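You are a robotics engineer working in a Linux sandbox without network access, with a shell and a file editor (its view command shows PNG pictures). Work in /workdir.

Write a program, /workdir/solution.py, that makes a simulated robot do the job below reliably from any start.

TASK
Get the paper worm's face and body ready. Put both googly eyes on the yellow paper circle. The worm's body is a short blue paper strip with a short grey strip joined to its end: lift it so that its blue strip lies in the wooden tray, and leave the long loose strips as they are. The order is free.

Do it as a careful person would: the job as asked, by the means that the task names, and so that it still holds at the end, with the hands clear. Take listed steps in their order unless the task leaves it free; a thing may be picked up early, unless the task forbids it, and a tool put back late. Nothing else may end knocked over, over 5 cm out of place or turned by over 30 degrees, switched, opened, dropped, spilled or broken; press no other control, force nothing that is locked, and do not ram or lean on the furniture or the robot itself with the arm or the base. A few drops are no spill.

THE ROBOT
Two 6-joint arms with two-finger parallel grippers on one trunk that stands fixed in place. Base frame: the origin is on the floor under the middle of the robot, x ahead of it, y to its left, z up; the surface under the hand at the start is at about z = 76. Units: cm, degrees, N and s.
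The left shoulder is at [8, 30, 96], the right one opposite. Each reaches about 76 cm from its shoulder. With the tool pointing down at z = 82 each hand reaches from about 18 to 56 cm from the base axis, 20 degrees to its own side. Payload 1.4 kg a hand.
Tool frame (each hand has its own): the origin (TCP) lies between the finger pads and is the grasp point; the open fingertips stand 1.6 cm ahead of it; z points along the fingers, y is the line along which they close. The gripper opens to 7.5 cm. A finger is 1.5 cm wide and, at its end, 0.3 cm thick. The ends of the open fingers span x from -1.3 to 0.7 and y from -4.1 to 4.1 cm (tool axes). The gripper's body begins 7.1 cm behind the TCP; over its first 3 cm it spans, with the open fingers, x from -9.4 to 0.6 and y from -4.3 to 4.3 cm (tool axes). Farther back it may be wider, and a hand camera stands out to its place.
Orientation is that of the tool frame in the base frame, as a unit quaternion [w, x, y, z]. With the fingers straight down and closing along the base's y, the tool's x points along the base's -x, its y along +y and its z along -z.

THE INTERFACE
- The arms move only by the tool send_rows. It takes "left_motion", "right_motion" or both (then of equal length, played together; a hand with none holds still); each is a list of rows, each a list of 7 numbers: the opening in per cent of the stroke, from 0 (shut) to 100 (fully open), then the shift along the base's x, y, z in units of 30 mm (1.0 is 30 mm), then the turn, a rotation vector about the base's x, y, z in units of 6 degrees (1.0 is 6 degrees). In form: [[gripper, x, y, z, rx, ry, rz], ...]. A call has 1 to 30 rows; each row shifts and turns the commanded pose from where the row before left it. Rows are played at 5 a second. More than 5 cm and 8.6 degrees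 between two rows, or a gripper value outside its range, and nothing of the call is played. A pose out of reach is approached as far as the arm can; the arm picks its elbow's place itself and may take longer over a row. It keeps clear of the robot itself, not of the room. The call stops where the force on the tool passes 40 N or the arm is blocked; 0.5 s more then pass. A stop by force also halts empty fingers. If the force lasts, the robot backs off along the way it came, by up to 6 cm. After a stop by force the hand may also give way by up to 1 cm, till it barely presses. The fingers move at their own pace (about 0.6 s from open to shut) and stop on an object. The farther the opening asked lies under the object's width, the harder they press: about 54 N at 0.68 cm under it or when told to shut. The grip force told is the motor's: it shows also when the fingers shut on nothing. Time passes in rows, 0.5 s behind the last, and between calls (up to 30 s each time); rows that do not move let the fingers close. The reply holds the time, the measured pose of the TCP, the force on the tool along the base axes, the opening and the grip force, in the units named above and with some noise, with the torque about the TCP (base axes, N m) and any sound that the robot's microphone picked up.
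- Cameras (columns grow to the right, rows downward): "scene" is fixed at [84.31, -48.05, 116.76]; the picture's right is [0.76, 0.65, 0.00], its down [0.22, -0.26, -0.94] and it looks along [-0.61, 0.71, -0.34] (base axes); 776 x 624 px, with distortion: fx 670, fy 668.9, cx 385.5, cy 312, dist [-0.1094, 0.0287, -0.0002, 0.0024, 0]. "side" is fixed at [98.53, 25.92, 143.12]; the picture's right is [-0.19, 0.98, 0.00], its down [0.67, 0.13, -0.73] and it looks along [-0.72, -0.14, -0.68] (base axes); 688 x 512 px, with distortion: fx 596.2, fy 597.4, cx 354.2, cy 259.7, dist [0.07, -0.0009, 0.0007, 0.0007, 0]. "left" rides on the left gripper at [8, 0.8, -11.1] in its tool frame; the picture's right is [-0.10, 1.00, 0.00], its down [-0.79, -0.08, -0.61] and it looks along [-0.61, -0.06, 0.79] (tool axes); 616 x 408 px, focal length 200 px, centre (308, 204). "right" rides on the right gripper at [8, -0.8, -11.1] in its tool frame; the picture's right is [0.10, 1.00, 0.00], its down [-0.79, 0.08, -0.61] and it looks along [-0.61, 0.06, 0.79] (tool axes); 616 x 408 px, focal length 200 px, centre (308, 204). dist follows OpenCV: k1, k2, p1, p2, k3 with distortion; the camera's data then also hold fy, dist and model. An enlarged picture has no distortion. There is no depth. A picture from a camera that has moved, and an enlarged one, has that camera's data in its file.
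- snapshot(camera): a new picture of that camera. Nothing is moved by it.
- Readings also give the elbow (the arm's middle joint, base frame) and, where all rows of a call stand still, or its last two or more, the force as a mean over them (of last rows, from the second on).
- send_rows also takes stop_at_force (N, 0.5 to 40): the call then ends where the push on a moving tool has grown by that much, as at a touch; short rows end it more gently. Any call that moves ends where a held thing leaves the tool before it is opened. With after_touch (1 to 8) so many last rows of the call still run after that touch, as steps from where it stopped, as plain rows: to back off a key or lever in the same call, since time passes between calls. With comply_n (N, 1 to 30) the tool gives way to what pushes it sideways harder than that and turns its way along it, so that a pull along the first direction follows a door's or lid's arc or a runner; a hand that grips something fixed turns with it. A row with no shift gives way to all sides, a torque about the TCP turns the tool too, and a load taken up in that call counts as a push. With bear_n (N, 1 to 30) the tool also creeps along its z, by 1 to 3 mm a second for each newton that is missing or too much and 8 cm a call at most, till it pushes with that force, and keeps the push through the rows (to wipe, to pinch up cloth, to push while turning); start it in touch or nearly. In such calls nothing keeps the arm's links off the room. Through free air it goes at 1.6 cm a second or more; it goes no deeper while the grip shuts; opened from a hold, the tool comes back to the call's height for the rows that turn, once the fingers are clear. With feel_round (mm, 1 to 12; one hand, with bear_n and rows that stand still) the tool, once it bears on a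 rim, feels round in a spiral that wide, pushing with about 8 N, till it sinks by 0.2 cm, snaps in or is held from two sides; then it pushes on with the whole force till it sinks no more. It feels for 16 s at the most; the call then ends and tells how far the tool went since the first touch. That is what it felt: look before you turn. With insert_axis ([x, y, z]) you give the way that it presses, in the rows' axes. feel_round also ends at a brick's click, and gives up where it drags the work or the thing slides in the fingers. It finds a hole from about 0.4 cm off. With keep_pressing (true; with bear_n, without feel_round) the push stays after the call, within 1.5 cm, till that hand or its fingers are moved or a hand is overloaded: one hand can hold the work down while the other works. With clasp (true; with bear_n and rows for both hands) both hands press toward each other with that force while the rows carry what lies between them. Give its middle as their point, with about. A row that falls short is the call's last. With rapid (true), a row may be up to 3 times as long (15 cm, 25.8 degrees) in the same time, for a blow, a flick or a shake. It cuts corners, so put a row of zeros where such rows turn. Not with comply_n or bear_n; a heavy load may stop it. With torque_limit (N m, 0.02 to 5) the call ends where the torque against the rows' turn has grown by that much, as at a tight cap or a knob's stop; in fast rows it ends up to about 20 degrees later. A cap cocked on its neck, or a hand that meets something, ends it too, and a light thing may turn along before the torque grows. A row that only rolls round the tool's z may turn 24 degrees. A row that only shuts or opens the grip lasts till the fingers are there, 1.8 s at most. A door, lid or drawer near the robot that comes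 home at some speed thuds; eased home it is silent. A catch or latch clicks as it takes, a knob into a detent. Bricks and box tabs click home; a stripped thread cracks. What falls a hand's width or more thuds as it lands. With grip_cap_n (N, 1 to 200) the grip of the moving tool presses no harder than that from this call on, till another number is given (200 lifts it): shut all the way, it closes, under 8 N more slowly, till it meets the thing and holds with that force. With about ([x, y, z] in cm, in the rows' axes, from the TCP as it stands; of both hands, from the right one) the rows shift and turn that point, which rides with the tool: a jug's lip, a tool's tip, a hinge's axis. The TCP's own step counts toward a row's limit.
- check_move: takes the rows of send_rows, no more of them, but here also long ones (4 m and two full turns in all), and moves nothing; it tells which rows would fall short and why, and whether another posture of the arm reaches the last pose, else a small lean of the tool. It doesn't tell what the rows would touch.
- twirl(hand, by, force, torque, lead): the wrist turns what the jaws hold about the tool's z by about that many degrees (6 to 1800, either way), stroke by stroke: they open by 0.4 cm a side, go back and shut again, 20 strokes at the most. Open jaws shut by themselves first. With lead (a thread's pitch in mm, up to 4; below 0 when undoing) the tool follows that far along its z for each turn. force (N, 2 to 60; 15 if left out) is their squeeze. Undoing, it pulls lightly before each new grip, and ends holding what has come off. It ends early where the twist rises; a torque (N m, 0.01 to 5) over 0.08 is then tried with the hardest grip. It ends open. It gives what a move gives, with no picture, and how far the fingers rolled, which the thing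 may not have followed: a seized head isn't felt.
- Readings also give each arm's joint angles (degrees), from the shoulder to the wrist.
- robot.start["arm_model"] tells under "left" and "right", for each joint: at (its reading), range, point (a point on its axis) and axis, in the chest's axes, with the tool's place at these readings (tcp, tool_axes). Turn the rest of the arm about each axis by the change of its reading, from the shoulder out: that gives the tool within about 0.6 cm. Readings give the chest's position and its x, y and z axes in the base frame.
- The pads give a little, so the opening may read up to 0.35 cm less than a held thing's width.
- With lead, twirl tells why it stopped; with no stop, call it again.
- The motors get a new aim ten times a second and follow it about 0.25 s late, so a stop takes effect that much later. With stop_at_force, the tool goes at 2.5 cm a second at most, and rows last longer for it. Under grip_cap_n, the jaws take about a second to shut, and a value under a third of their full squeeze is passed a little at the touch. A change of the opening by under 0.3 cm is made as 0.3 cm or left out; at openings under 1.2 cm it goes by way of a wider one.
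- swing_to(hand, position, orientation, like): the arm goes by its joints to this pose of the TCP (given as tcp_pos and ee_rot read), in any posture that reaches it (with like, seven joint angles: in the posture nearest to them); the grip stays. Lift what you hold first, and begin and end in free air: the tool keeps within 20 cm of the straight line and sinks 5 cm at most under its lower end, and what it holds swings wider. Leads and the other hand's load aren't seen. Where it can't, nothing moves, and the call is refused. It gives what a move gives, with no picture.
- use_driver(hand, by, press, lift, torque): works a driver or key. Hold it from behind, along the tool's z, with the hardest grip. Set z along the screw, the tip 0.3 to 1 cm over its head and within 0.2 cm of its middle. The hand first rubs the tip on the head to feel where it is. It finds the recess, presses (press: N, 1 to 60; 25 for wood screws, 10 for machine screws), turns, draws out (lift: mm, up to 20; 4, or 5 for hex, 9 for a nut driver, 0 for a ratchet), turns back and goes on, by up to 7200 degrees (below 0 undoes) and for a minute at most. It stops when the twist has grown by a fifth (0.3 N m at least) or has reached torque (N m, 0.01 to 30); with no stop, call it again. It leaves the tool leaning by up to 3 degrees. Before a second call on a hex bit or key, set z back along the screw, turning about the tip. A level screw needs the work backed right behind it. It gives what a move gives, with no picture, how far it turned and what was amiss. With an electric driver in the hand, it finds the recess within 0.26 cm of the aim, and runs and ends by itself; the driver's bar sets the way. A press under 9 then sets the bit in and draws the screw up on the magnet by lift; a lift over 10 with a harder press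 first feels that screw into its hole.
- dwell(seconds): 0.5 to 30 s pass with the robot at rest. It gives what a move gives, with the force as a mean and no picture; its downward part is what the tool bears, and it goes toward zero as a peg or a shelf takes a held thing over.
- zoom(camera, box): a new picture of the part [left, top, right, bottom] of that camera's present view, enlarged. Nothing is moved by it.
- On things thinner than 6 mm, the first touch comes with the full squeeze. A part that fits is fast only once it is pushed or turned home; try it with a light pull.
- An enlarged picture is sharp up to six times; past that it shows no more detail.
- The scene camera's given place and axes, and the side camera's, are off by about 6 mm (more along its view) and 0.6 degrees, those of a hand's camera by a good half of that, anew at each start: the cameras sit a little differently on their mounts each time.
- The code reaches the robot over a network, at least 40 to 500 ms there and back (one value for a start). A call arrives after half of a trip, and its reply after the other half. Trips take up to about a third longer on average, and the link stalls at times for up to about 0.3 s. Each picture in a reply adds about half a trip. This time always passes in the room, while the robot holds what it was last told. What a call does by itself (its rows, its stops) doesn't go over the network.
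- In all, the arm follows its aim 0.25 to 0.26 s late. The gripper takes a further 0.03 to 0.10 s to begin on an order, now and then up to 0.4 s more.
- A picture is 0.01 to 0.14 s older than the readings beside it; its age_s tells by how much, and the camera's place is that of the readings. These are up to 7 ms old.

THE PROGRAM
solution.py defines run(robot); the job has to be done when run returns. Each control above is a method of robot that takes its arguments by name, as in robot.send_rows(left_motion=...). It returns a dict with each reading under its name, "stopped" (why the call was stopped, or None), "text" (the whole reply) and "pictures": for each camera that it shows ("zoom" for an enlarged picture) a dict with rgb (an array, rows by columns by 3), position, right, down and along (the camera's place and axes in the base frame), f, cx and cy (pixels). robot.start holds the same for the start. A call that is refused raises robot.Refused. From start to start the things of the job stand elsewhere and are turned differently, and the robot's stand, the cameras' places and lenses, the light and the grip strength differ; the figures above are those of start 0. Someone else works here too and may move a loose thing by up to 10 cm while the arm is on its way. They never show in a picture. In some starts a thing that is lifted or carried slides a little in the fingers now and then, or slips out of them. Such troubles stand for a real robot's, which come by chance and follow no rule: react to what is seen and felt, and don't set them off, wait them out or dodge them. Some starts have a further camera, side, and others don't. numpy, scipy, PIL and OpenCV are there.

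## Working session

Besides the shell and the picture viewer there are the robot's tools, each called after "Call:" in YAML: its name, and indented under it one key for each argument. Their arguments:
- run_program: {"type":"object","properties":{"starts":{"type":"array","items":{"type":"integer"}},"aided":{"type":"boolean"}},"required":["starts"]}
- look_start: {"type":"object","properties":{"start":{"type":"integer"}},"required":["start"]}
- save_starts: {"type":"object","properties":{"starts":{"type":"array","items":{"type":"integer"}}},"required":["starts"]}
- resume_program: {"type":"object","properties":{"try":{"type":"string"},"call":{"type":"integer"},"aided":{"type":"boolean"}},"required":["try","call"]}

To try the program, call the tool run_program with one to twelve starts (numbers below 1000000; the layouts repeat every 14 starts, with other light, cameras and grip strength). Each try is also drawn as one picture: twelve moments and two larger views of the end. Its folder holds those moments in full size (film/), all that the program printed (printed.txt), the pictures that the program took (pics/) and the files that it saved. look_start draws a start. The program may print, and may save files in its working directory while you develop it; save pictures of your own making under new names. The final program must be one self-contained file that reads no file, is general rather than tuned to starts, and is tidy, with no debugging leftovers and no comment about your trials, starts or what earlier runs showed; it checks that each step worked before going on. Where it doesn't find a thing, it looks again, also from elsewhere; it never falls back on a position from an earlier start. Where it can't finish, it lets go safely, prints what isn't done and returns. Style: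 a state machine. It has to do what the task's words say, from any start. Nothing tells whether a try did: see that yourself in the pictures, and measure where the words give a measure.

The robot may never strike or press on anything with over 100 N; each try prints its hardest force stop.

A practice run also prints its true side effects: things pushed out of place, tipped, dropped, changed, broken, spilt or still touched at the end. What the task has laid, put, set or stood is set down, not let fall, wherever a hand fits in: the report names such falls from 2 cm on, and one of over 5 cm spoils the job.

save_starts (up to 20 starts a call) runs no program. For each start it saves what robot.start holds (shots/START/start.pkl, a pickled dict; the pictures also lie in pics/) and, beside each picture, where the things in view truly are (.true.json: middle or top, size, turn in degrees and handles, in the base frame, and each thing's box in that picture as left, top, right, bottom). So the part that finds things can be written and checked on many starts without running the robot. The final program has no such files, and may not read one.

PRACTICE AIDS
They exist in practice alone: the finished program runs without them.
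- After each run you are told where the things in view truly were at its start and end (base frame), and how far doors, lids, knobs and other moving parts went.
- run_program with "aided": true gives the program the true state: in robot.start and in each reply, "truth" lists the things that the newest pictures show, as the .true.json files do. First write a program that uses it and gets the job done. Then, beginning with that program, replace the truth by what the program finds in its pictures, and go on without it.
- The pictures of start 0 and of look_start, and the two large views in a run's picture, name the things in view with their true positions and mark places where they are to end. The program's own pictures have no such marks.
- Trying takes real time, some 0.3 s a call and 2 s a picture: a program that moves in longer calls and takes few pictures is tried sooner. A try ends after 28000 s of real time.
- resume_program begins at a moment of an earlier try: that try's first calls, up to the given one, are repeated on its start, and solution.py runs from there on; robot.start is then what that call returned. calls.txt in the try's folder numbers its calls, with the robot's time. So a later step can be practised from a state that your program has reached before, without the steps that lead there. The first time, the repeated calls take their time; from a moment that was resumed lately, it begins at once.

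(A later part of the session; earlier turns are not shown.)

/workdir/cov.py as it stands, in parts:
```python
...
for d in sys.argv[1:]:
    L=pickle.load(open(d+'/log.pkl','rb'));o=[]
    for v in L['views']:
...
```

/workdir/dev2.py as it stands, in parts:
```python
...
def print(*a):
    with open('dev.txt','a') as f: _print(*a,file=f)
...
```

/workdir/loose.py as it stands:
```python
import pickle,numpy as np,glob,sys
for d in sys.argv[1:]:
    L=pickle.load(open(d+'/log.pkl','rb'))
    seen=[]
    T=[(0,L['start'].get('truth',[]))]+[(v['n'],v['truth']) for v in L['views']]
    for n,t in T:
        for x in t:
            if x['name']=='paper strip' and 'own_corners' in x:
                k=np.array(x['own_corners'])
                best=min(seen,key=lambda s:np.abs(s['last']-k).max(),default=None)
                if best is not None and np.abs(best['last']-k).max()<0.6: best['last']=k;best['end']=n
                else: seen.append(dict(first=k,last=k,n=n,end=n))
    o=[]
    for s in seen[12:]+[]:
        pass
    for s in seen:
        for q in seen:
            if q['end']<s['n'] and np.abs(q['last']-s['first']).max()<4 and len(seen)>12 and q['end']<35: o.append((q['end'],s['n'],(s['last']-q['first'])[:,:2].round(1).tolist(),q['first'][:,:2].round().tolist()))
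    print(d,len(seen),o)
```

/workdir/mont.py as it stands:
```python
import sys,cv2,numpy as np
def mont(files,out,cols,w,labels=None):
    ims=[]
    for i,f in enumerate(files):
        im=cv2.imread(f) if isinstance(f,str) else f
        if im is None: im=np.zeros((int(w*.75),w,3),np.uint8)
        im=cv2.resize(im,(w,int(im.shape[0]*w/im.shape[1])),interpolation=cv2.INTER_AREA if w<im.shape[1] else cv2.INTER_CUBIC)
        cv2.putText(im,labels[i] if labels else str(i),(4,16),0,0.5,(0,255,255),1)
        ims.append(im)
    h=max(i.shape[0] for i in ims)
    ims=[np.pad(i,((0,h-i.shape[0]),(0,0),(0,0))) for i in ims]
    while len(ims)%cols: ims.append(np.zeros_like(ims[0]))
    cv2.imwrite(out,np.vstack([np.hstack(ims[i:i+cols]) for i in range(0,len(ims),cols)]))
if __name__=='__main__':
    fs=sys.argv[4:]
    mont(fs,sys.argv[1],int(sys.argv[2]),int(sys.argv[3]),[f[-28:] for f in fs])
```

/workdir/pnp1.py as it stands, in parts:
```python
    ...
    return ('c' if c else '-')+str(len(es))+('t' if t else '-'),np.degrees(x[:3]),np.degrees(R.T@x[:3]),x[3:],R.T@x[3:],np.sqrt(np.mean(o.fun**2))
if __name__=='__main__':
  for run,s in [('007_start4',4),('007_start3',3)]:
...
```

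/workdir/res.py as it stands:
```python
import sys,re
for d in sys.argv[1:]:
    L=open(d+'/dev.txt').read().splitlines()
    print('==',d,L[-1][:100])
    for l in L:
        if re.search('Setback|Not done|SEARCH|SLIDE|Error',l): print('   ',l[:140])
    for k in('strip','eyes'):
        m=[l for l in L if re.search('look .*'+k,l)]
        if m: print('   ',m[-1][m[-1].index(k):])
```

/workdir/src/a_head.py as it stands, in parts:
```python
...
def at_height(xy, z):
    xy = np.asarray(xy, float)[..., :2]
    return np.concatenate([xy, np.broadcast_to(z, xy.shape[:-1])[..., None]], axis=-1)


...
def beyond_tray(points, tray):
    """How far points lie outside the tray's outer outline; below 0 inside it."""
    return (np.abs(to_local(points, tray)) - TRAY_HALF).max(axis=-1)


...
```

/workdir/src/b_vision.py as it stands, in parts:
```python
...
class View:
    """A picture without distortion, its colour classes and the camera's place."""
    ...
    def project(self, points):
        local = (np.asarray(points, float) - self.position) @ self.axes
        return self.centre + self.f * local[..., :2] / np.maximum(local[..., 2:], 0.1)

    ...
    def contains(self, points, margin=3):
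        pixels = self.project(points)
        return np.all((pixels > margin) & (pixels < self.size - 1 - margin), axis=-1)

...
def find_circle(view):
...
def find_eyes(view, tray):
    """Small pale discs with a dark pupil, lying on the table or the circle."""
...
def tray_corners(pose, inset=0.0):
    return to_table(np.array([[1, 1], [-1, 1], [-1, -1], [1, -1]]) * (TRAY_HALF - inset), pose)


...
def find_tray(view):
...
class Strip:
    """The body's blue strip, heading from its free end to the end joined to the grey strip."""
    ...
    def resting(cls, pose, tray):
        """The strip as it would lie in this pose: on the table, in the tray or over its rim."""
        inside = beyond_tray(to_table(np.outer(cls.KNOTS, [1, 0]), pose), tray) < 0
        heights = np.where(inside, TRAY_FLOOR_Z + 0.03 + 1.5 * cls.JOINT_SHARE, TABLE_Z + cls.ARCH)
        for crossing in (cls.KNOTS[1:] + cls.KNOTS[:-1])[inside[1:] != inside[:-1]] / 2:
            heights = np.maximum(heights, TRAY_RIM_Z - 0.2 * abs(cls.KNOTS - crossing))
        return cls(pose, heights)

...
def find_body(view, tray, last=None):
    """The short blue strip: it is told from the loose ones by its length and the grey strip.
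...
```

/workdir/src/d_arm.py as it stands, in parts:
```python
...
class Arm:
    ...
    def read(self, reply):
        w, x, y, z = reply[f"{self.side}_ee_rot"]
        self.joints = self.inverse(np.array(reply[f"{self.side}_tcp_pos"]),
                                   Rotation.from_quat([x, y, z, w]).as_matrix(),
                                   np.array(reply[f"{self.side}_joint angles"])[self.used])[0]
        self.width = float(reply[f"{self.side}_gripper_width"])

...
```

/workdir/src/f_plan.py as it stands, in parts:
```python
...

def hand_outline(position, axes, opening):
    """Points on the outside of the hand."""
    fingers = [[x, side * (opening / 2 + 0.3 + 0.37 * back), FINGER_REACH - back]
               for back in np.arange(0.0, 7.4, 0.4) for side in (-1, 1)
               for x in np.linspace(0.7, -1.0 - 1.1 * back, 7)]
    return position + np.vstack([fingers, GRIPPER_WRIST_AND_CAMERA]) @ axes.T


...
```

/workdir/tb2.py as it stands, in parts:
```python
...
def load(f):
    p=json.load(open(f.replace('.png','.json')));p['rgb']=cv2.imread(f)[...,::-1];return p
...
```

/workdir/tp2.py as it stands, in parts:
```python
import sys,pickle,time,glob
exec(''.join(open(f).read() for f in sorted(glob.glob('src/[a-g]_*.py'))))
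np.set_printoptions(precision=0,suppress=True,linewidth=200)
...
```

Call:
run_program:
  starts: [20027,20028,20030,20031,1021,1020]
  aided: true

```text
start 20027: the program ran to its end; ended at 173 s after 92 calls; force stops 0; side effects: none; picture: runs/022_start20027/film.png
truly, at the start (base frame, cm): googly eye middle [39.0, -3.0, 76.2], turned -90.0 degrees; paper circle middle [48.0, -7.0, 76.0], its own corners [[46.1, -5.1, 76.0], [46.1, -8.9, 76.0], [49.9, -8.9, 76.0], [49.9, -5.1, 76.0]], 100% lying open; googly eye middle [39.0, -11.0, 76.2], turned -90.0 degrees; folded paper strip middle [69.4, 6.8, 76.4], its own corners [[58.7, 4.1, 76.0], [73.9, 6.1, 76.2], [77.1, 9.4, 76.3], [58.6, 6.8, 76.1]], 94% lying open; wooden tray top [46.0, 14.5, 76.5], turned 67.0 degrees; wooden tray middle [46.0, 14.5, 77.2], turned 67.0 degrees; pen cap middle [59.7, 40.5, 76.6], turned -171.0 degrees; felt pen middle [58.8, 45.9, 76.6], turned -171.0 degrees; paper strip middle [73.8, 20.9, 76.1], its own corners [[88.7, 19.6, 76.2], [59.4, 24.6, 76.2], [58.9, 21.9, 76.1], [88.2, 17.1, 76.1]], 100% lying open; paper strip middle [74.1, 21.8, 76.1], its own corners [[89.0, 22.8, 76.3], [59.3, 23.1, 76.1], [59.3, 20.5, 76.1], [89.0, 20.6, 76.2]], 100% lying open; paper strip middle [74.2, 24.6, 76.0], its own corners [[89.1, 25.7, 76.1], [59.3, 25.9, 76.1], [59.3, 23.3, 76.1], [89.0, 23.1, 76.1]], 100% lying open; paper strip middle [74.2, 27.2, 76.1], its own corners [[89.0, 28.1, 76.1], [59.3, 28.5, 76.2], [59.3, 26.0, 76.2], [89.1, 25.9, 76.1]], 100% lying open; paper strip middle [73.6, 28.2, 76.1], its own corners [[88.0, 31.2, 76.1], [58.7, 27.5, 76.1], [59.2, 24.9, 76.3], [88.6, 28.6, 76.0]], 100% lying open; glue cap middle [69.0, -27.0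, 83.4], turned -90.0 degrees; paper strip middle [73.6, 30.0, 76.1], its own corners [[87.4, 34.8, 76.1], [59.0, 27.7, 76.1], [59.7, 25.2, 76.0], [88.1, 32.2, 76.1]], 100% lying open; folded paper strip middle [76.0, 13.8, 76.5], its own corners [[75.7, 22.1, 76.3], [73.8, 5.9, 76.2], [76.8, 9.5, 76.3], [79.1, 24.4, 76.1]], 94% lying open
truly, at the end (base frame, cm): googly eye middle [47.0, -7.5, 76.2], turned -41.0 degrees; paper circle middle [48.0, -7.0, 76.0], its own corners [[46.1, -5.1, 76.0], [46.1, -8.9, 76.0], [49.9, -8.9, 76.0], [49.9, -5.1, 76.0]], 100% lying open; googly eye middle [49.4, -6.3, 76.2], turned -84.0 degrees; folded paper strip middle [47.0, 15.5, 77.2], its own corners [[39.7, 7.3, 76.5], [51.2, 17.7, 76.6], [52.0, 21.9, 78.3], [38.1, 9.5, 76.6]], 97% lying open; wooden tray top [46.0, 14.5, 76.5], turned 67.0 degrees; folded paper strip middle [48.7, 24.9, 77.8], its own corners [[44.2, 31.6, 76.9], [51.2, 17.5, 76.5], [51.7, 21.9, 78.1], [46.1, 35.2, 76.1]], 92% lying open
truly, parts that move: peg's sprung half turns from 0 (shut) to 14 (open) degrees: -0 at the start, -0 to -0 on the way, -0 at the end; glue stick knob turns from 0 (shut) to 360 (open) degrees: -0 at the start, -0 to -0 on the way, -0 at the end

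start 20028: the program ran to its end; ended at 171 s after 99 calls; force stops 0; side effects: none; picture: runs/022_start20028/film.png
truly, at the start (base frame, cm): googly eye middle [34.0, 12.0, 76.2], turned -90.0 degrees; paper circle middle [43.0, 8.0, 76.0], its own corners [[41.1, 9.9, 76.0], [41.1, 6.1, 76.0], [44.9, 6.1, 76.0], [44.9, 9.9, 76.0]], 100% lying open; googly eye middle [34.0, 4.0, 76.2], turned -90.0 degrees; folded paper strip middle [64.4, 21.8, 76.4], its own corners [[53.7, 19.1, 76.0], [68.9, 21.1, 76.2], [72.1, 24.5, 76.3], [53.6, 21.8, 76.1]], 94% lying open; wooden tray top [42.2, 37.1, 76.5], turned 9.0 degrees; wooden tray middle [42.2, 37.1, 77.2], turned 9.0 degrees; glue cap middle [64.0, -12.0, 83.4], turned -90.0 degrees; glue stick middle [64.0, -12.0, 80.3], turned -90.0 degrees; pen cap middle [54.7, 55.5, 76.6], turned -171.0 degrees; paper strip middle [68.8, 35.9, 76.1], its own corners [[83.7, 34.6, 76.2], [54.4, 39.6, 76.2], [54.0, 36.9, 76.1], [83.2, 32.1, 76.1]], 100% lying open; paper strip middle [69.1, 36.8, 76.1], its own corners [[84.0, 37.8, 76.3], [54.3, 38.1, 76.1], [54.3, 35.5, 76.1], [84.0, 35.6, 76.2]], 100% lying open; folded paper strip middle [71.0, 28.8, 76.5], its own corners [[70.7, 37.1, 76.3], [68.8, 20.9, 76.2], [71.8, 24.5, 76.3], [74.1, 39.4, 76.1]], 94% lying open
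truly, at the end (base frame, cm): googly eye middle [42.0, 8.7, 76.2], turned -102.0 degrees; paper circle middle [43.0, 8.0, 76.0], its own corners [[41.1, 9.9, 76.0], [41.1, 6.1, 76.0], [44.9, 6.1, 76.0], [44.9, 9.9, 76.0]], 100% lying open; googly eye middle [44.0, 7.4, 76.3], turned -79.0 degrees; folded paper strip middle [43.0, 36.8, 77.1], its own corners [[32.3, 39.3, 76.5], [46.9, 34.2, 76.6], [51.1, 35.6, 78.0], [33.4, 41.7, 76.6]], 96% lying open; wooden tray top [42.2, 37.1, 76.5], turned 9.0 degrees; wooden tray middle [42.2, 37.1, 77.2], turned 9.0 degrees
truly, parts that move: peg's sprung half turns from 0 (shut) to 14 (open) degrees: -0 at the start, -0 to -0 on the way, -0 at the end; glue stick knob turns from 0 (shut) to 360 (open) degrees: -0 at the start, -0 to -0 on the way, -0 at the end

start 20030: the program ran to its end; ended at 134 s after 76 calls; force stops 0; side effects: none; picture: runs/022_start20030/film.png
truly, at the start (base frame, cm): googly eye middle [29.0, 7.0, 76.2], turned -90.0 degrees; paper circle middle [38.0, 3.0, 76.0], its own corners [[36.1, 4.9, 76.0], [36.1, 1.1, 76.0], [39.9, 1.1, 76.0], [39.9, 4.9, 76.0]], 100% lying open; googly eye middle [29.0, -1.0, 76.2], turned -90.0 degrees; folded paper strip middle [59.4, 16.8, 76.4], its own corners [[48.7, 14.1, 76.0], [63.9, 16.1, 76.2], [67.1, 19.5, 76.3], [48.6, 16.8, 76.1]], 94% lying open; wooden tray top [38.4, 31.1, 76.5], turned -85.0 degrees; wooden tray middle [38.4, 31.1, 77.2], turned -85.0 degrees; glue cap middle [59.0, -17.0, 83.4], turned -90.0 degrees; glue stick middle [59.0, -17.0, 80.3], turned -90.0 degrees; glue stick knob middle [59.0, -17.0, 76.6], turned to -0.0 degrees (shut 0.0, open 360.0); pen cap middle [49.7, 50.5, 76.6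], turned -171.0 degrees; paper strip middle [63.7, 0.4, 76.1], its own corners [[73.0, 12.2, 76.1], [52.8, -9.6, 76.1], [54.6, -11.4, 76.1], [74.8, 10.5, 76.1]], 100% lying open; paper strip middle [63.8, 30.9, 76.1], its own corners [[78.7, 29.6, 76.2], [49.4, 34.6, 76.2], [49.0, 31.9, 76.1], [78.2, 27.1, 76.1]], 100% lying open; paper strip middle [64.1, 31.8, 76.1], its own corners [[79.0, 32.8, 76.3], [49.3, 33.1, 76.1], [49.3, 30.5, 76.1], [79.0, 30.6, 76.2]], 100% lying open; paper strip middle [64.2, 34.6, 76.0], its own corners [[79.1, 35.7, 76.1], [49.3, 35.9, 76.1], [49.3, 33.3, 76.1], [79.0, 33.1, 76.1]], 100% lying open; paper strip middle [64.2, 37.2, 76.1], its own corners [[79.0, 38.1, 76.1], [49.3, 38.5, 76.2], [49.3, 36.0, 76.2], [79.1, 35.9, 76.1]], 100% lying open; folded paper strip middle [66.0, 23.8, 76.5], its own corners [[65.7, 32.1, 76.3], [63.8, 15.9, 76.2], [66.8, 19.5, 76.3], [69.1, 34.4, 76.1]], 94% lying open
truly, at the end (base frame, cm): googly eye middle [36.7, 3.6, 76.2], turned -82.0 degrees; paper circle middle [37.4, 2.5, 76.0], its own corners [[35.6, 4.5, 76.0], [35.4, 0.7, 76.0], [39.2, 0.5, 76.0], [39.4, 4.3, 76.0]], 100% lying open; googly eye middle [38.0, 1.8, 76.2], turned -81.0 degrees; folded paper strip middle [39.1, 32.4, 77.1], its own corners [[35.9, 21.9, 76.5], [42.0, 36.2, 76.6], [40.9, 40.4, 78.2], [33.5, 23.2, 76.6]], 96% lying open; wooden tray top [38.4, 31.1, 76.5], turned -85.0 degrees; wooden tray middle [38.4, 31.1, 77.2], turned -85.0 degrees; folded paper strip middle [36.7, 41.7, 77.8], its own corners [[29.8, 45.9, 76.9], [42.0, 35.9, 76.5], [40.7, 40.2, 78.1], [30.0, 49.9, 76.1]], 93% lying open; glue cap middle [59.0, -17.0, 83.4], turned -90.0 degrees
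truly, parts that move: glue stick knob turns from 0 (shut) to 360 (open) degrees: -0 at the start, -0 to -0 on the way, -0 at the end; peg's sprung half turns from 0 (shut) to 14 (open) degrees: -0 at the start, -0 to -0 on the way, -0 at the end

start 20031: the program ran to its end; ended at 135 s after 81 calls; force stops 0; side effects: none; picture: runs/022_start20031/film.png
truly, at the start (base frame, cm): googly eye middle [39.0, 7.0, 76.2], turned -90.0 degrees; paper circle middle [48.0, 3.0, 76.0], its own corners [[46.1, 4.9, 76.0], [46.1, 1.1, 76.0], [49.9, 1.1, 76.0], [49.9, 4.9, 76.0]], 100% lying open; googly eye middle [39.0, -1.0, 76.2], turned -90.0 degrees; folded paper strip middle [69.4, 16.8, 76.4], its own corners [[58.7, 14.1, 76.0], [73.9, 16.1, 76.2], [77.1, 19.4, 76.3], [58.6, 16.8, 76.1]], 94% lying open; wooden tray top [47.0, 20.9, 76.5], turned 101.0 degrees; wooden tray middle [47.0, 20.9, 77.2], turned 101.0 degrees; pen cap middle [59.7, 50.5, 76.6], turned -171.0 degrees; glue cap middle [69.0, -17.0, 83.4], turned -90.0 degrees
truly, at the end (base frame, cm): googly eye middle [47.1, 3.4, 76.2], turned 10.0 degrees; paper circle middle [48.1, 2.5, 76.0], its own corners [[46.2, 4.3, 76.0], [46.3, 0.5, 76.0], [50.1, 0.6, 76.0], [50.0, 4.4, 76.0]], 100% lying open; googly eye middle [49.0, 1.9, 76.2], turned -76.0 degrees; folded paper strip middle [47.5, 19.8, 77.3], its own corners [[39.2, 27.1, 76.5], [49.7, 15.7, 77.0], [54.0, 14.9, 78.3], [41.4, 28.7, 76.6]], 95% lying open; wooden tray top [47.0, 20.9, 76.5], turned 101.0 degrees; wooden tray middle [47.0, 20.9, 77.2], turned 101.0 degrees
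truly, parts that move: glue stick knob turns from 0 (shut) to 360 (open) degrees: -0 at the start, -0 to -0 on the way, -0 at the end

start 1021: the program ran to its end; ended at 160 s after 95 calls; force stops 0; side effects: none; picture: runs/022_start1021/film.png
truly, at the start (base frame, cm): googly eye middle [29.0, -3.0, 76.2], turned -90.0 degrees; paper circle middle [38.0, -7.0, 76.0], its own corners [[36.1, -5.1, 76.0], [36.1, -8.9, 76.0], [39.9, -8.9, 76.0], [39.9, -5.1, 76.0]], 100% lying open; googly eye middle [29.0, -11.0, 76.2], turned -90.0 degrees; folded paper strip middle [59.4, 6.8, 76.4], its own corners [[48.7, 4.1, 76.0], [63.9, 6.1, 76.2], [67.1, 9.5, 76.3], [48.6, 6.8, 76.1]], 94% lying open; wooden tray top [34.1, 21.8, 76.5], turned 137.0 degrees; wooden tray middle [34.1, 21.8, 77.2], turned 137.0 degrees; pen cap middle [49.7, 40.5, 76.6], turned -171.0 degrees; paper strip middle [63.8, 20.9, 76.1], its own corners [[78.7, 19.6, 76.2], [49.4, 24.6, 76.2], [48.9, 21.9, 76.1], [78.2, 17.1, 76.1]], 100% lying open; paper strip middle [64.1, 21.8, 76.1], its own corners [[79.0, 22.8, 76.3], [49.3, 23.1, 76.1], [49.3, 20.5, 76.1], [79.0, 20.6, 76.2]], 100% lying open; folded paper strip middle [66.0, 13.8, 76.5], its own corners [[65.7, 22.1, 76.3], [63.8, 5.9, 76.2], [66.8, 9.5, 76.3], [69.1, 24.4, 76.1]], 94% lying open; glue cap middle [59.0, -27.0, 83.4], turned -90.0 degrees; paper strip middle [64.2, 24.6, 76.0], its own corners [[79.1, 25.7, 76.1], [49.3, 25.9, 76.1], [49.3, 23.3, 76.1], [79.0, 23.1, 76.1]], 100% lying open; paper strip middle [64.2, 27.2, 76.1], its own corners [[79.0, 28.1, 76.1], [49.3, 28.5, 76.2], [49.3, 26.0, 76.2], [79.1, 25.9, 76.1]], 100% lying open; paper strip middle [63.6, 28.2, 76.1], its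 own corners [[78.0, 31.2, 76.1], [48.7, 27.5, 76.1], [49.2, 24.9, 76.3], [78.6, 28.6, 76.0]], 100% lying open; paper strip middle [63.6, 30.0, 76.1], its own corners [[77.4, 34.8, 76.1], [49.0, 27.7, 76.1], [49.7, 25.2, 76.0], [78.1, 32.2, 76.1]], 100% lying open; glue stick middle [59.0, -27.0, 80.3], turned -90.0 degrees
truly, at the end (base frame, cm): googly eye middle [37.7, -6.2, 76.2], turned -30.0 degrees; paper circle middle [37.8, -7.3, 76.0], its own corners [[36.0, -5.4, 76.0], [35.9, -9.2, 76.0], [39.7, -9.3, 76.0], [39.8, -5.5, 76.0]], 100% lying open; googly eye middle [38.0, -8.4, 76.2], turned -60.0 degrees; folded paper strip middle [34.4, 20.6, 77.1], its own corners [[29.0, 30.2, 76.5], [35.2, 16.0, 76.7], [39.0, 13.9, 78.1], [31.6, 31.1, 76.6]], 96% lying open; wooden tray top [34.1, 21.8, 76.5], turned 137.0 degrees; wooden tray middle [34.1, 21.8, 77.2], turned 137.0 degrees; glue cap middle [59.0, -27.0, 83.4], turned -90.0 degrees; folded paper strip middle [42.8, 16.0, 77.8], its own corners [[50.6, 18.1, 76.9], [35.0, 16.1, 76.6], [39.0, 14.2, 78.0], [53.4, 15.2, 76.2]], 92% lying open
truly, parts that move: peg's sprung half turns from 0 (shut) to 14 (open) degrees: -0 at the start, -0 to -0 on the way, -0 at the end; glue stick knob turns from 0 (shut) to 360 (open) degrees: -0 at the start, -0 to -0 on the way, -0 at the end

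start 1020: the program ran to its end; ended at 120 s after 76 calls; force stops 0; side effects: none; picture: runs/022_start1020/film.png
truly, at the start (base frame, cm): googly eye middle [29.0, 2.0, 76.2], turned -90.0 degrees; paper circle middle [38.0, -2.0, 76.0], its own corners [[36.1, -0.1, 76.0], [36.1, -3.9, 76.0], [39.9, -3.9, 76.0], [39.9, -0.1, 76.0]], 100% lying open; googly eye middle [29.0, -6.0, 76.2], turned -90.0 degrees; folded paper strip middle [59.4, 11.8, 76.4], its own corners [[48.7, 9.1, 76.0], [63.9, 11.1, 76.2], [67.1, 14.5, 76.3], [48.6, 11.8, 76.1]], 94% lying open; wooden tray top [32.1, 23.3, 76.5], turned 96.0 degrees; wooden tray middle [32.1, 23.3, 77.2], turned 96.0 degrees; glue cap middle [59.0, -22.0, 83.4], turned -90.0 degrees; glue stick middle [59.0, -22.0, 80.3], turned -90.0 degrees; pen cap middle [49.7, 45.5, 76.6], turned -171.0 degrees; paper strip middle [63.8, 25.9, 76.1], its own corners [[78.7, 24.6, 76.2], [49.4, 29.6, 76.2], [48.9, 26.9, 76.1], [78.2, 22.1, 76.1]], 100% lying open; paper strip middle [64.1, 26.8, 76.1], its own corners [[79.0, 27.8, 76.3], [49.3, 28.1, 76.1], [49.3, 25.5, 76.1], [79.0, 25.6, 76.2]], 100% lying open; folded paper strip middle [66.0, 18.8, 76.5], its own corners [[65.7, 27.1, 76.3], [63.8, 10.9, 76.2], [66.8, 14.5, 76.3], [69.1, 29.4, 76.1]], 94% lying open; glue stick knob middle [59.0, -22.0, 76.6], turned to -0.0 degrees (shut 0.0, open 360.0); paper strip middle [64.2, 29.6, 76.0], its own corners [[79.1, 30.7, 76.1], [49.3, 30.9, 76.1], [49.3, 28.3, 76.1], [79.0, 28.1, 76.1]], 100% lying open; paper strip middle [63.7, -4.6, 76.1], its own corners [[73.0, 7.2, 76.1], [52.8, -14.6, 76.1], [54.6, -16.4, 76.1], [74.8, 5.5, 76.1]], 100% lying open; paper strip middle [64.2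, 32.2, 76.1], its own corners [[79.0, 33.1, 76.1], [49.3, 33.5, 76.2], [49.3, 31.0, 76.2], [79.1, 30.9, 76.1]], 100% lying open
truly, at the end (base frame, cm): googly eye middle [36.5, -1.5, 76.2], turned -93.0 degrees; paper circle middle [37.1, -2.5, 76.0], its own corners [[35.3, -0.5, 76.0], [35.2, -4.3, 76.0], [39.0, -4.4, 76.0], [39.1, -0.6, 76.0]], 100% lying open; googly eye middle [37.8, -3.2, 76.2], turned -78.0 degrees; folded paper strip middle [32.9, 21.7, 77.3], its own corners [[25.6, 30.0, 76.5], [34.5, 17.4, 76.9], [38.7, 16.0, 78.3], [28.0, 31.4, 76.6]], 98% lying open; wooden tray top [32.1, 23.3, 76.5], turned 96.0 degrees; wooden tray middle [32.1, 23.3, 77.2], turned 96.0 degrees; folded paper strip middle [42.0, 19.0, 77.9], its own corners [[49.0, 23.0, 76.9], [34.2, 17.4, 76.8], [38.6, 16.3, 78.1], [52.4, 20.9, 76.1]], 93% lying open; glue cap middle [59.0, -22.0, 83.4], turned -90.0 degrees
truly, parts that move: glue stick knob turns from 0 (shut) to 360 (open) degrees: -0 at the start, -0 to -0 on the way, -0 at the end; peg's sprung half turns from 0 (shut) to 14 (open) degrees: -0 at the start, -0 to -0 on the way, -0 at the end
```

```bash
cd /workdir && python res.py runs/022_* && python loose.py runs/022_*; sed -n '/LAY_BODY/,$p' runs/022_start20028/dev.txt | cut -c1-170 | head -70
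```

```text
== runs/022_start1020 cpu 5 done {'eyes', 'body'} {'body': 3, 'slides': 0, 'eyes': 3}
    strip [[7.3, 5.8, 76.5], [-6.1, -1.8, 76.9], [-7.9, -5.8, 78.3], [8.5, 3.2, 76.6]] z77.3 0.98
    eyes [[-0.6, 1.0, 0.2], [0.7, -0.7, 0.2]] C err [-0.   -0.13]
== runs/022_start1021 cpu 5 done {'body', 'eyes'} {'body': 4, 'slides': 1, 'eyes': 3}
     27  52.5 SLIDE_BODY
    strip [[9.5, -2.7, 76.5], [-4.8, 3.5, 76.7], [-9.0, 2.4, 78.1], [8.2, -5.1, 76.6]] z77.1 0.96
    eyes [[-0.1, 1.1, 0.2], [0.2, -1.1, 0.2]] C err [ 0.38 -0.3 ]
== runs/022_start20027 cpu 7 done {'eyes', 'body'} {'body': 3, 'slides': 0, 'eyes': 4, ('eyes', 'missed'): 1}
     66 119.6 SEARCH circle
    strip [[-9.1, 3.0, 76.5], [5.0, -3.5, 76.6], [9.2, -2.6, 78.3], [-7.7, 5.3, 76.6]] z77.2 0.97
    eyes [[-1.0, -0.5, 0.2], [1.4, 0.7, 0.2]] C err [ 0.04 -0.45]
== runs/022_start20028 cpu 5 done {'eyes', 'body'} {'body': 3, 'slides': 0, 'eyes': 4}
    Setback in place_eye: the left arm stopped: stopped in row 8 (left hand): the held thing left the tool; the commanded pose is now the measur
    strip [[-9.4, 3.7, 76.5], [4.2, -3.6, 76.6], [8.6, -2.9, 78.0], [-8.0, 5.9, 76.6]] z77.1 0.96
    eyes [[-1.0, 0.7, 0.2], [1.0, -0.6, 0.3]] C err [ 0.37 -0.42]
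== runs/022_start20030 cpu 5 done {'body', 'eyes'} {'body': 3, 'slides': 0, 'eyes': 3}
    strip [[8.9, -3.3, 76.5], [-4.8, 4.0, 76.6], [-9.0, 3.3, 78.2], [7.4, -5.6, 76.6]] z77.1 0.96
    eyes [[-0.7, 1.1, 0.2], [0.6, -0.7, 0.2]] C err [0.58 0.19]
== runs/022_start20031 cpu 5 done {'body', 'eyes'} {'body': 3, 'slides': 0, 'eyes': 3}
    strip [[7.6, 6.5, 76.5], [-5.6, -1.7, 77.0], [-7.2, -5.7, 78.3], [8.7, 4.0, 76.6]] z77.3 0.95
    eyes [[-1.0, 0.9, 0.2], [0.9, -0.6, 0.2]] C err [0.12 0.61]
runs/022_start1020 12 []
runs/022_start1021 12 []
runs/022_start20027 12 []
runs/022_start20028 12 []
runs/022_start20030 12 []
runs/022_start20031 12 []
 21  36.7 LAY_BODY
            lay left 1 24 65 goal [ 42.44  36.79 -17.95] slant -27
            lay left 1 24 65 goal [ 42.44  36.79 -17.95] slant -27
 24  44.2   look left [] strip [[-0.0, 2.9, 91.1], [13.7, -1.4, 92.7], [17.4, 1.4, 92.8], [0.7, 5.3, 92.4]] z93.6 0.83
 25  44.2   look side ['circle', 'tray'] strip [[-0.0, 2.9, 91.1], [13.7, -1.4, 92.7], [17.4, 1.3, 92.9], [0.7, 5.3, 92.4]] z93.6 0.83
            lay left 1 24 65 goal [ 42.5   36.82 -17.99] slant -27
 27  48.4   look left ['circle'] strip [[-6.9, 6.6, 79.0], [4.2, -2.9, 79.8], [8.7, -2.2, 80.4], [-5.3, 8.2, 80.4]] z81.0 0.83
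 28  48.4   look side ['tray'] strip [[-6.8, 6.5, 78.9], [4.2, -2.9, 79.8], [8.7, -2.2, 80.4], [-5.2, 8.2, 80.4]] z81.0 0.82
 32  56.0   opening 2.2 -> 2.16 0.2
 33  58.4 INSPECT_BODY
 36  62.6   look left ['circle', 'tray'] strip [[-9.4, 3.7, 76.5], [4.2, -3.6, 76.6], [8.6, -2.9, 78.0], [-8.0, 5.9, 76.6]] z77.1 0.96
            body seen [ 41.85  36.85 -18.87] in tray [-0.67  0.17] -28 joint z 78.1 over -0.61
 36  62.6 INSPECT_FACE
 38  67.9   look left ['circle'] eyes [[-9.0, 4.0, 0.2], [-9.0, -4.0, 0.2]] C err [ 0.38 -0.5 ]
            eyes seen [array([-9.2 ,  4.11]), array([-9.26, -4.05])]
 39  67.9   look side ['circle', 'tray'] eyes [[-9.0, 4.0, 0.2], [-9.0, -4.0, 0.2]] C err [ 0.39 -0.52]
 39  67.9 GRASP_EYE
 42  73.8   look left ['circle'] eyes [[-9.0, 4.0, 0.2], [-9.0, -4.0, 0.2]] C err [ 0.43 -0.52]
            eyes seen [array([-9.21,  4.23]), array([-9.09, -4.01])]
 44  77.8   touch left dz 0.04 xy [ 0.07 -0.08] at [34.13 11.76 77.6 ] rot [-0.2  0.1  0.3] [0.2, -0.3, 5.8]
 45  77.8   look left [] eyes [[-9.0, 4.0, 0.2], [-9.0, -4.0, 0.2]] C err [ 0.43 -0.52]
            eyes seen [array([-9.18,  4.23]), array([-9.03, -4.14])]
 46  81.3   opening 0.0 -> 1.43 8.8
 47  83.2 PLACE_EYE
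Setback in place_eye: the left arm stopped: stopped in row 8 (left hand): the held thing left the tool; the commanded pose is now the measured one
 48  85.9 RECOVER
 49  87.8   opening 2.4 -> 2.4 0.0
 51  92.0 INSPECT_FACE
 53  95.7   look left ['circle'] eyes [[-3.5, 1.2, 0.2], [-9.0, -4.0, 0.2]] C err [ 0.41 -0.48]
            eyes seen [array([-3.55,  1.29]), array([-9.28, -4.08])]
 54  95.7   look side ['circle', 'tray'] eyes [[-3.5, 1.2, 0.2], [-9.0, -4.0, 0.2]] C err [ 0.42 -0.49]
 54  95.7 GRASP_EYE
 57 101.6   look left ['circle'] eyes [[-3.5, 1.2, 0.2], [-9.0, -4.0, 0.2]] C err [ 0.43 -0.48]
            eyes seen [array([-3.59,  1.27]), array([-9.26, -4.17])]
 60 106.7   touch left dz 0.18 xy [-0.06 -0.05] at [39.75  8.84 77.6 ] rot [-0.  -0.1 -0.2] [-3.2, 1.3, 5.9]
 61 106.7   look left ['circle'] eyes [[-3.5, 1.2, 0.2], [-9.0, -4.0, 0.2]] C err [ 0.41 -0.48]
            eyes seen [array([-9.27, -4.17]), array([-3.61,  1.26])]
 62 110.1   opening 0.0 -> 1.39 11.8
 63 112.0 PLACE_EYE
 65 113.4   look left ['circle'] eyes [[-1.0, 0.4, 1.4], [-9.0, -4.0, 0.2]] C err [ 0.41 -0.46]
 68 118.4   touch left dz 0.21 xy [0.03 0.06] at [42.29  8.2  77.6 ] rot [ 0.1 -0.2  0. ] [-1.0, 0.3, 5.8]
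 70 121.6   opening 2.4 -> 2.4 0.0
 71 123.9 INSPECT_FACE
 74 128.7   look left ['circle'] eyes [[-1.0, 0.7, 0.2], [-9.0, -4.0, 0.2]] C err [ 0.39 -0.44]
            eyes seen [array([-0.97,  0.69]), array([-9.33, -4.11])]
 75 128.7   look side ['circle', 'tray'] eyes [[-1.0, 0.7, 0.2], [-9.0, -4.0, 0.2]] C err [ 0.38 -0.45]
 75 128.7 GRASP_EYE
 78 134.2   look left ['circle'] eyes [[-1.0, 0.7, 0.2], [-9.0, -4.0, 0.2]] C err [ 0.4  -0.44]
            eyes seen [array([-9.18, -4.14]), array([-0.94,  0.71])]
 81 139.3   touch left dz 0.22 xy [0.17 0.01] at [34.14  3.49 77.6 ] rot [-0.  0.  0.] [-0.3, -0.4, 5.3]
 82 139.3   look left ['circle'] eyes [[-1.0, 0.7, 0.2], [-9.0, -4.0, 0.2]] C err [ 0.39 -0.43]
            eyes seen [array([-9.17, -4.13]), array([-0.95,  0.71])]
 83 142.8   opening 0.0 -> 1.43 9.0
 84 144.7 PLACE_EYE
 86 147.4   look left ['circle'] eyes [[-1.0, 0.7, 0.2], [1.2, -0.7, 1.5]] C err [ 0.38 -0.43]
 89 152.4   touch left dz 0.21 xy [-0.02  0.01] at [44.27  6.89 77.6 ] rot [-0.2 -0.2  0. ] [2.1, -1.2, 5.5]
 91 155.4   opening 2.4 -> 2.41 0.1
 92 157.7 INSPECT_FACE
 95 162.5   look left ['circle'] eyes [[-1.0, 0.7, 0.2], [1.0, -0.6, 0.3]] C err [ 0.37 -0.42]
            eyes seen [array([-1.  ,  0.71]), array([ 1.06, -0.58])]
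 95 162.5 INSPECT_BODY
 97 167.7   look left ['circle', 'tray'] strip [[-9.4, 3.7, 76.5], [4.2, -3.6, 76.6], [8.6, -2.9, 78.0], [-8.0, 5.9, 76.6]] z77.1 0.96
            body seen [ 41.87  36.93 -18.89] in tray [-0.67  0.2 ] -28 joint z 78.1 over -0.59
 97 167.7 FINISH
cpu 5 done {'eyes', 'body'} {'body': 3, 'slides': 0, 'eyes': 4}
```

```bash
cd /workdir && sed -n '/LAY_BODY/,/INSPECT_FACE/p' runs/022_start1021/dev.txt | head -16 | cut -c1-170; grep -B8 -A3 'SEARCH circle' runs/022_start20027/dev.txt | cut -c1-170; ls runs/022_start20027/pics | grep png | tr '\n' ' '
```

```text
 19  33.5 LAY_BODY
            lay left 1 24 65 goal [ 33.98  21.48 290.85] slant -27
            lay left 1 24 65 goal [ 33.98  21.48 290.85] slant -27
 21  39.6   look left ['tray'] strip [[6.9, -4.0, 81.4], [-6.2, 2.8, 80.1], [-10.4, 1.0, 80.1], [5.6, -5.7, 83.1]] z81.8 0.79
 23  44.5   opening 2.2 -> 2.16 0.1
 24  46.8 INSPECT_BODY
 27  52.5   look left ['tray'] strip [[7.9, -2.5, 76.5], [-6.1, 3.6, 78.1], [-10.5, 2.4, 78.9], [6.6, -4.9, 76.6]] z77.8 0.94
            body seen [ 34.79  20.63 -65.24] in tray [-1.15  0.11] 157 joint z 78.6 over 0.74
 27  52.5 SLIDE_BODY
 33  62.8   touch left dz -0.43 xy [0.1  0.02] at [34.7  20.59 78.1 ] rot [-0.1  0.  -0.1] [0.1, -0.1, 7.4]
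 35  66.7   drag err [ 0.09  0.06 -0.33] [-0.25 -1.    0.01] [2.9, -2.2, 2.1]
 36  68.8 INSPECT_BODY
 39  72.3   look left ['tray'] strip [[9.5, -2.7, 76.5], [-4.8, 3.5, 76.7], [-9.0, 2.4, 78.1], [8.2, -5.1, 76.6]] z77.1 0.96
            body seen [ 33.67  21.66 -65.44] in tray [0.36 0.09] 157 joint z 78.0 over -0.45
 39  72.3 INSPECT_FACE
 52  94.2   opening 0.0 -> 1.44 6.7
 53  96.0 PLACE_EYE
 55 100.4   look right ['circle'] eyes [[-0.9, 0.2, 1.9], [-9.0, -4.0, 0.2]] C err [ 0.06 -0.41]
 60 107.7   touch right dz 0.18 xy [-0.17 -0.03] at [47.   -8.08 77.6 ] rot [ 0.   0.1 -0.3] [-1.3, -1.7, 4.9]
 62 110.6   opening 2.4 -> 2.44 0.0
 63 112.9 INSPECT_FACE
 66 119.6   look right [] eyes [[-1.1, -0.6, 0.2], [-9.0, -4.0, 0.2]] C err [ 0.06 -0.41]
            eyes seen [array([-1.19, -0.56])]
 66 119.6 SEARCH circle
 67 119.6   look side ['circle'] eyes [[-1.1, -0.6, 0.2], [-9.0, -4.0, 0.2]] C err [ 0.07 -0.42]
            eyes seen [array([-9.09, -4.09]), array([-1.15, -0.56])]
            body seen [46.9  15.16 42.29] in tray [ 1.1  -0.57] -25 joint z 78.4 over -0.37
000_left.png 000_right.png 000_scene.png 000_side.png 004_left.png 006_left.png 010_left.png 017_left.png 025_side.png 030_left.png 031_side.png 033_left.png 041_left.png 045_left.png 046_side.png 047_scene.png 053_right.png 060_right.png 065_right.png 070_right.png 084_right.png 085_side.png 088_right.png 091_right.png 095_right.png 100_right.png 110_right.png 114_left.png 116_zoom.png 
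```

```bash
cd /workdir && python mont.py v/a.png 2 616 runs/022_start20027/pics/084_right.png runs/022_start20027/pics/088_right.png runs/021_start1020/pics/094_left.png runs/021_start1020/pics/099_left.png; grep -B4 -A8 'SEARCH eyes' runs/021_start1020/dev.txt | cut -c1-150
```

```text
 71 117.3   opening 2.4 -> 2.42 0.0
 72 119.5 INSPECT_FACE
 76 122.7   look left ['circle'] eyes [[-0.8, 1.1, 0.2], [0.4, -0.5, 0.2]] C err [ 0.38 -0.06]
            eyes seen [array([-0.88,  1.13]), array([ 0.38, -0.5 ]), array([29.55, -8.43])]
 76 122.7 SEARCH eyes
 77 122.7   look side ['circle', 'tray'] eyes [[-0.8, 1.1, 0.2], [0.4, -0.5, 0.2]] C err [ 0.23 -0.13]
            eyes seen [array([ 0.21, -0.43]), array([-1.06,  1.1 ])]
 77 122.7 INSPECT_FACE
 80 128.6   look left ['circle', 'tray'] eyes [[-0.8, 1.1, 0.2], [0.4, -0.5, 0.2]] C err [ 0.18 -0.1 ]
            eyes seen [array([ 0.39, -0.44]), array([-0.87,  1.17])]
 80 128.6 INSPECT_BODY
 82 132.1   look left ['circle', 'tray'] strip [[6.2, 6.5, 76.5], [-6.6, -1.9, 76.9], [-8.1, -6.1, 78.2], [7.5, 4.1, 77.0]] z77.4 0.93
            body seen [ 31.65  22.29 -50.6 ] in tray [-1.05  0.39] -147 joint z 78.4 over -0.38
```

View /workdir/v/a.png

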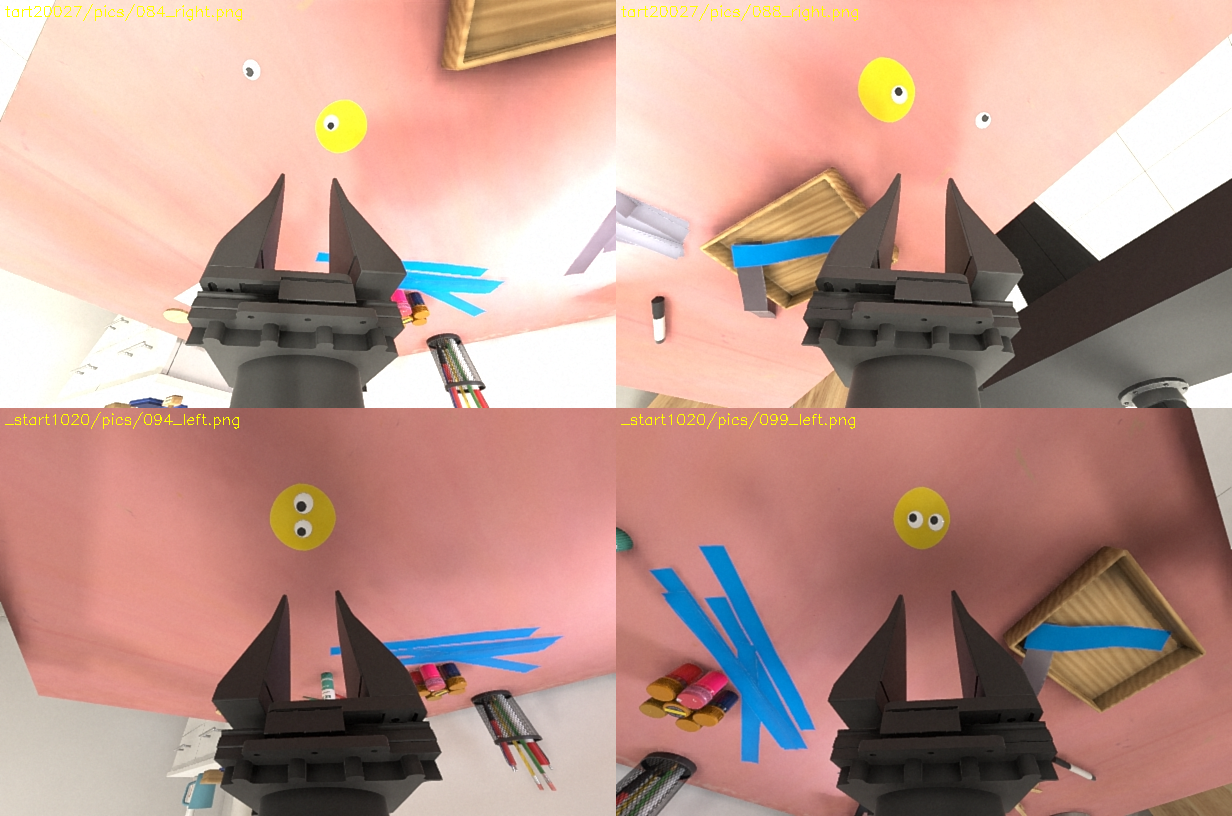

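```bash
cd /workdir && cat > det.py <<'EOF'
import sys,pickle,glob,os
from multiprocessing import Pool
exec(''.join(open(f).read() for f in sorted(glob.glob('src/[a-g]_*.py'))))
cv2.setNumThreads(1)
GAIN=float(os.environ.get('GAIN',1))
def one(d):
    L=pickle.load(open(d+'/log.pkl','rb'));o=[]
    for v in L['views']:
        if v['tray'] is None or v['circle'] is None: continue
        p=dict(v['pic']);p['rgb']=cv2.imdecode(p['rgb'],1)
        if GAIN!=1:
            lvl=np.median(p['rgb'][:p['rgb'].shape[0]//2,:,1])
            if v['camera'] not in('left','right'): continue
            p['rgb']=np.uint8(np.clip(p['rgb']*(GAIN/lvl),0,255))
        V=View(p);V.position,V.axes=v['position'],v['axes']
        T=v['truth'];eyes=[np.array(t['centre']) for t in T if t['name']=='googly eye' and 'centre' in t]
        c=[np.array(t['centre']) for t in T if t['name']=='paper circle' and 'centre' in t]
        off=v['circle']-c[0][:2] if c else np.zeros(2)
        seen=find_eyes(V,v['tray']);hand=v['camera'] in('left','right')
        def free(P,m=12):
            u=V.project(P)
            return V.contains(P,m) and (not hand or u[1]<160) and np.linalg.norm(P-V.position)<(38 if hand else 200)
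        tag=(d[5:],v['n'],v['camera'])
        if v['task']=='eyes' or not hand:
            for e in eyes:
                if e[2]<76.5 and free(at_height(e[:2]+off,76.2)): o.append(('eye',hand,any(np.linalg.norm(s-e[:2]-off)<1.2 for s in seen),tag))
            if c and free(at_height(v['circle'],76),25) and all(e[2]<76.5 for e in eyes): o.append(('circle',hand,find_circle(V) is not None,tag))
        if hand and v['task']=='body' and V.position[2]>92 and V.contains(at_height(tray_corners(v['tray']),77),3).all() and V.project(at_height(v['tray'],77))[1]<140:
            o.append(('tray',hand,find_tray(V) is not None,tag))
            if beyond_tray(v['body'][:2],v['tray'])<0: o.append(('body',hand,find_body(V,v['tray'],Strip.resting(v['body'],v['tray'])) is not None,tag))
        o.append(('nofalse',hand,all(np.linalg.norm(s-v['circle'])<13 for s in seen),tag))
    return o
if __name__=='__main__':
    with Pool(os.cpu_count()) as P: R=sum(P.map(one,sys.argv[1:]),[])
    for k in('eye','circle','tray','body','nofalse'):
        for h in(True,False):
            r=[x for x in R if x[0]==k and x[1]==h]
            if r: print(k,'hand' if h else 'fixed',sum(x[2] for x in r),len(r),[' '.join(map(str,x[3])).replace('start','')[1:-3] for x in r if not x[2]][:9])
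EOF
nproc; time python det.py runs/01[89]_* runs/02[12]_*; GAIN=200 python det.py runs/019_*;GAIN=220 python det.py runs/019_*
```

```text
2
eye hand 303 306 ['22_20027 55 ri', '22_20027 66 ri', '22_20027 69 ri']
eye fixed 136 168 ['18_19 18 s', '18_19 18 s', '18_26 30 s', '18_26 30 s', '18_26 52 s', '18_26 52 s', '19_28 52 s', '19_32 52 s', '19_32 52 s']
circle hand 119 120 ['22_20027 66 ri']
circle fixed 76 84 ['18_19 18 s', '18_26 30 s', '18_26 52 s', '19_38 32 s', '19_38 52 s', '22_20028 28 s', '22_20031 32 s', '22_20031 55 s']
tray hand 110 110 []
body hand 74 74 []
nofalse hand 586 594 ['19_28 64 ri', '19_29 75 l', '19_35 36 ri', '19_37 56 l', '21_1020 36 l', '21_1020 76 l', '21_1021 89 l', '22_20028 24 l']
nofalse fixed 82 84 ['21_1013 34 s', '22_20027 36 s']
eye hand 80 101 ['19_28 29 l', '19_28 51 l', '19_29 50 l', '19_30 31 l', '19_30 43 l', '19_31 30 l', '19_31 41 l', '19_32 28 l', '19_33 29 l']
circle hand 32 39 ['19_35 74 ri', '19_37 31 l', '19_37 52 l', '19_37 56 l', '19_37 60 l', '19_37 72 l', '19_39 54 l']
tray hand 24 37 ['19_29 3 l', '19_29 26 l', '19_29 81 l', '19_34 3 l', '19_36 3 l', '19_36 43 l', '19_36 54 l', '19_36 97 l', '19_37 29 l']
body hand 25 25 []
nofalse hand 196 196 []
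eye hand 71 101 ['19_28 29 l', '19_28 51 l', '19_29 28 l', '19_29 28 l', '19_29 50 l', '19_30 31 l', '19_30 43 l', '19_31 30 l', '19_31 30 l']
circle hand 16 39 ['19_28 74 ri', '19_29 28 l', '19_30 31 l', '19_30 73 l', '19_31 30 l', '19_32 51 l', '19_32 77 l', '19_33 29 l', '19_33 50 l']
tray hand 11 37 ['19_28 3 l', '19_28 27 l', '19_28 77 ri', '19_29 3 l', '19_29 26 l', '19_29 81 l', '19_32 3 l', '19_33 3 l', '19_33 27 l']
body hand 25 25 []
nofalse hand 194 196 ['19_33 72 l', '19_35 36 ri']
real	0m34.956s
user	1m0.019s
sys	0m0.409s
```

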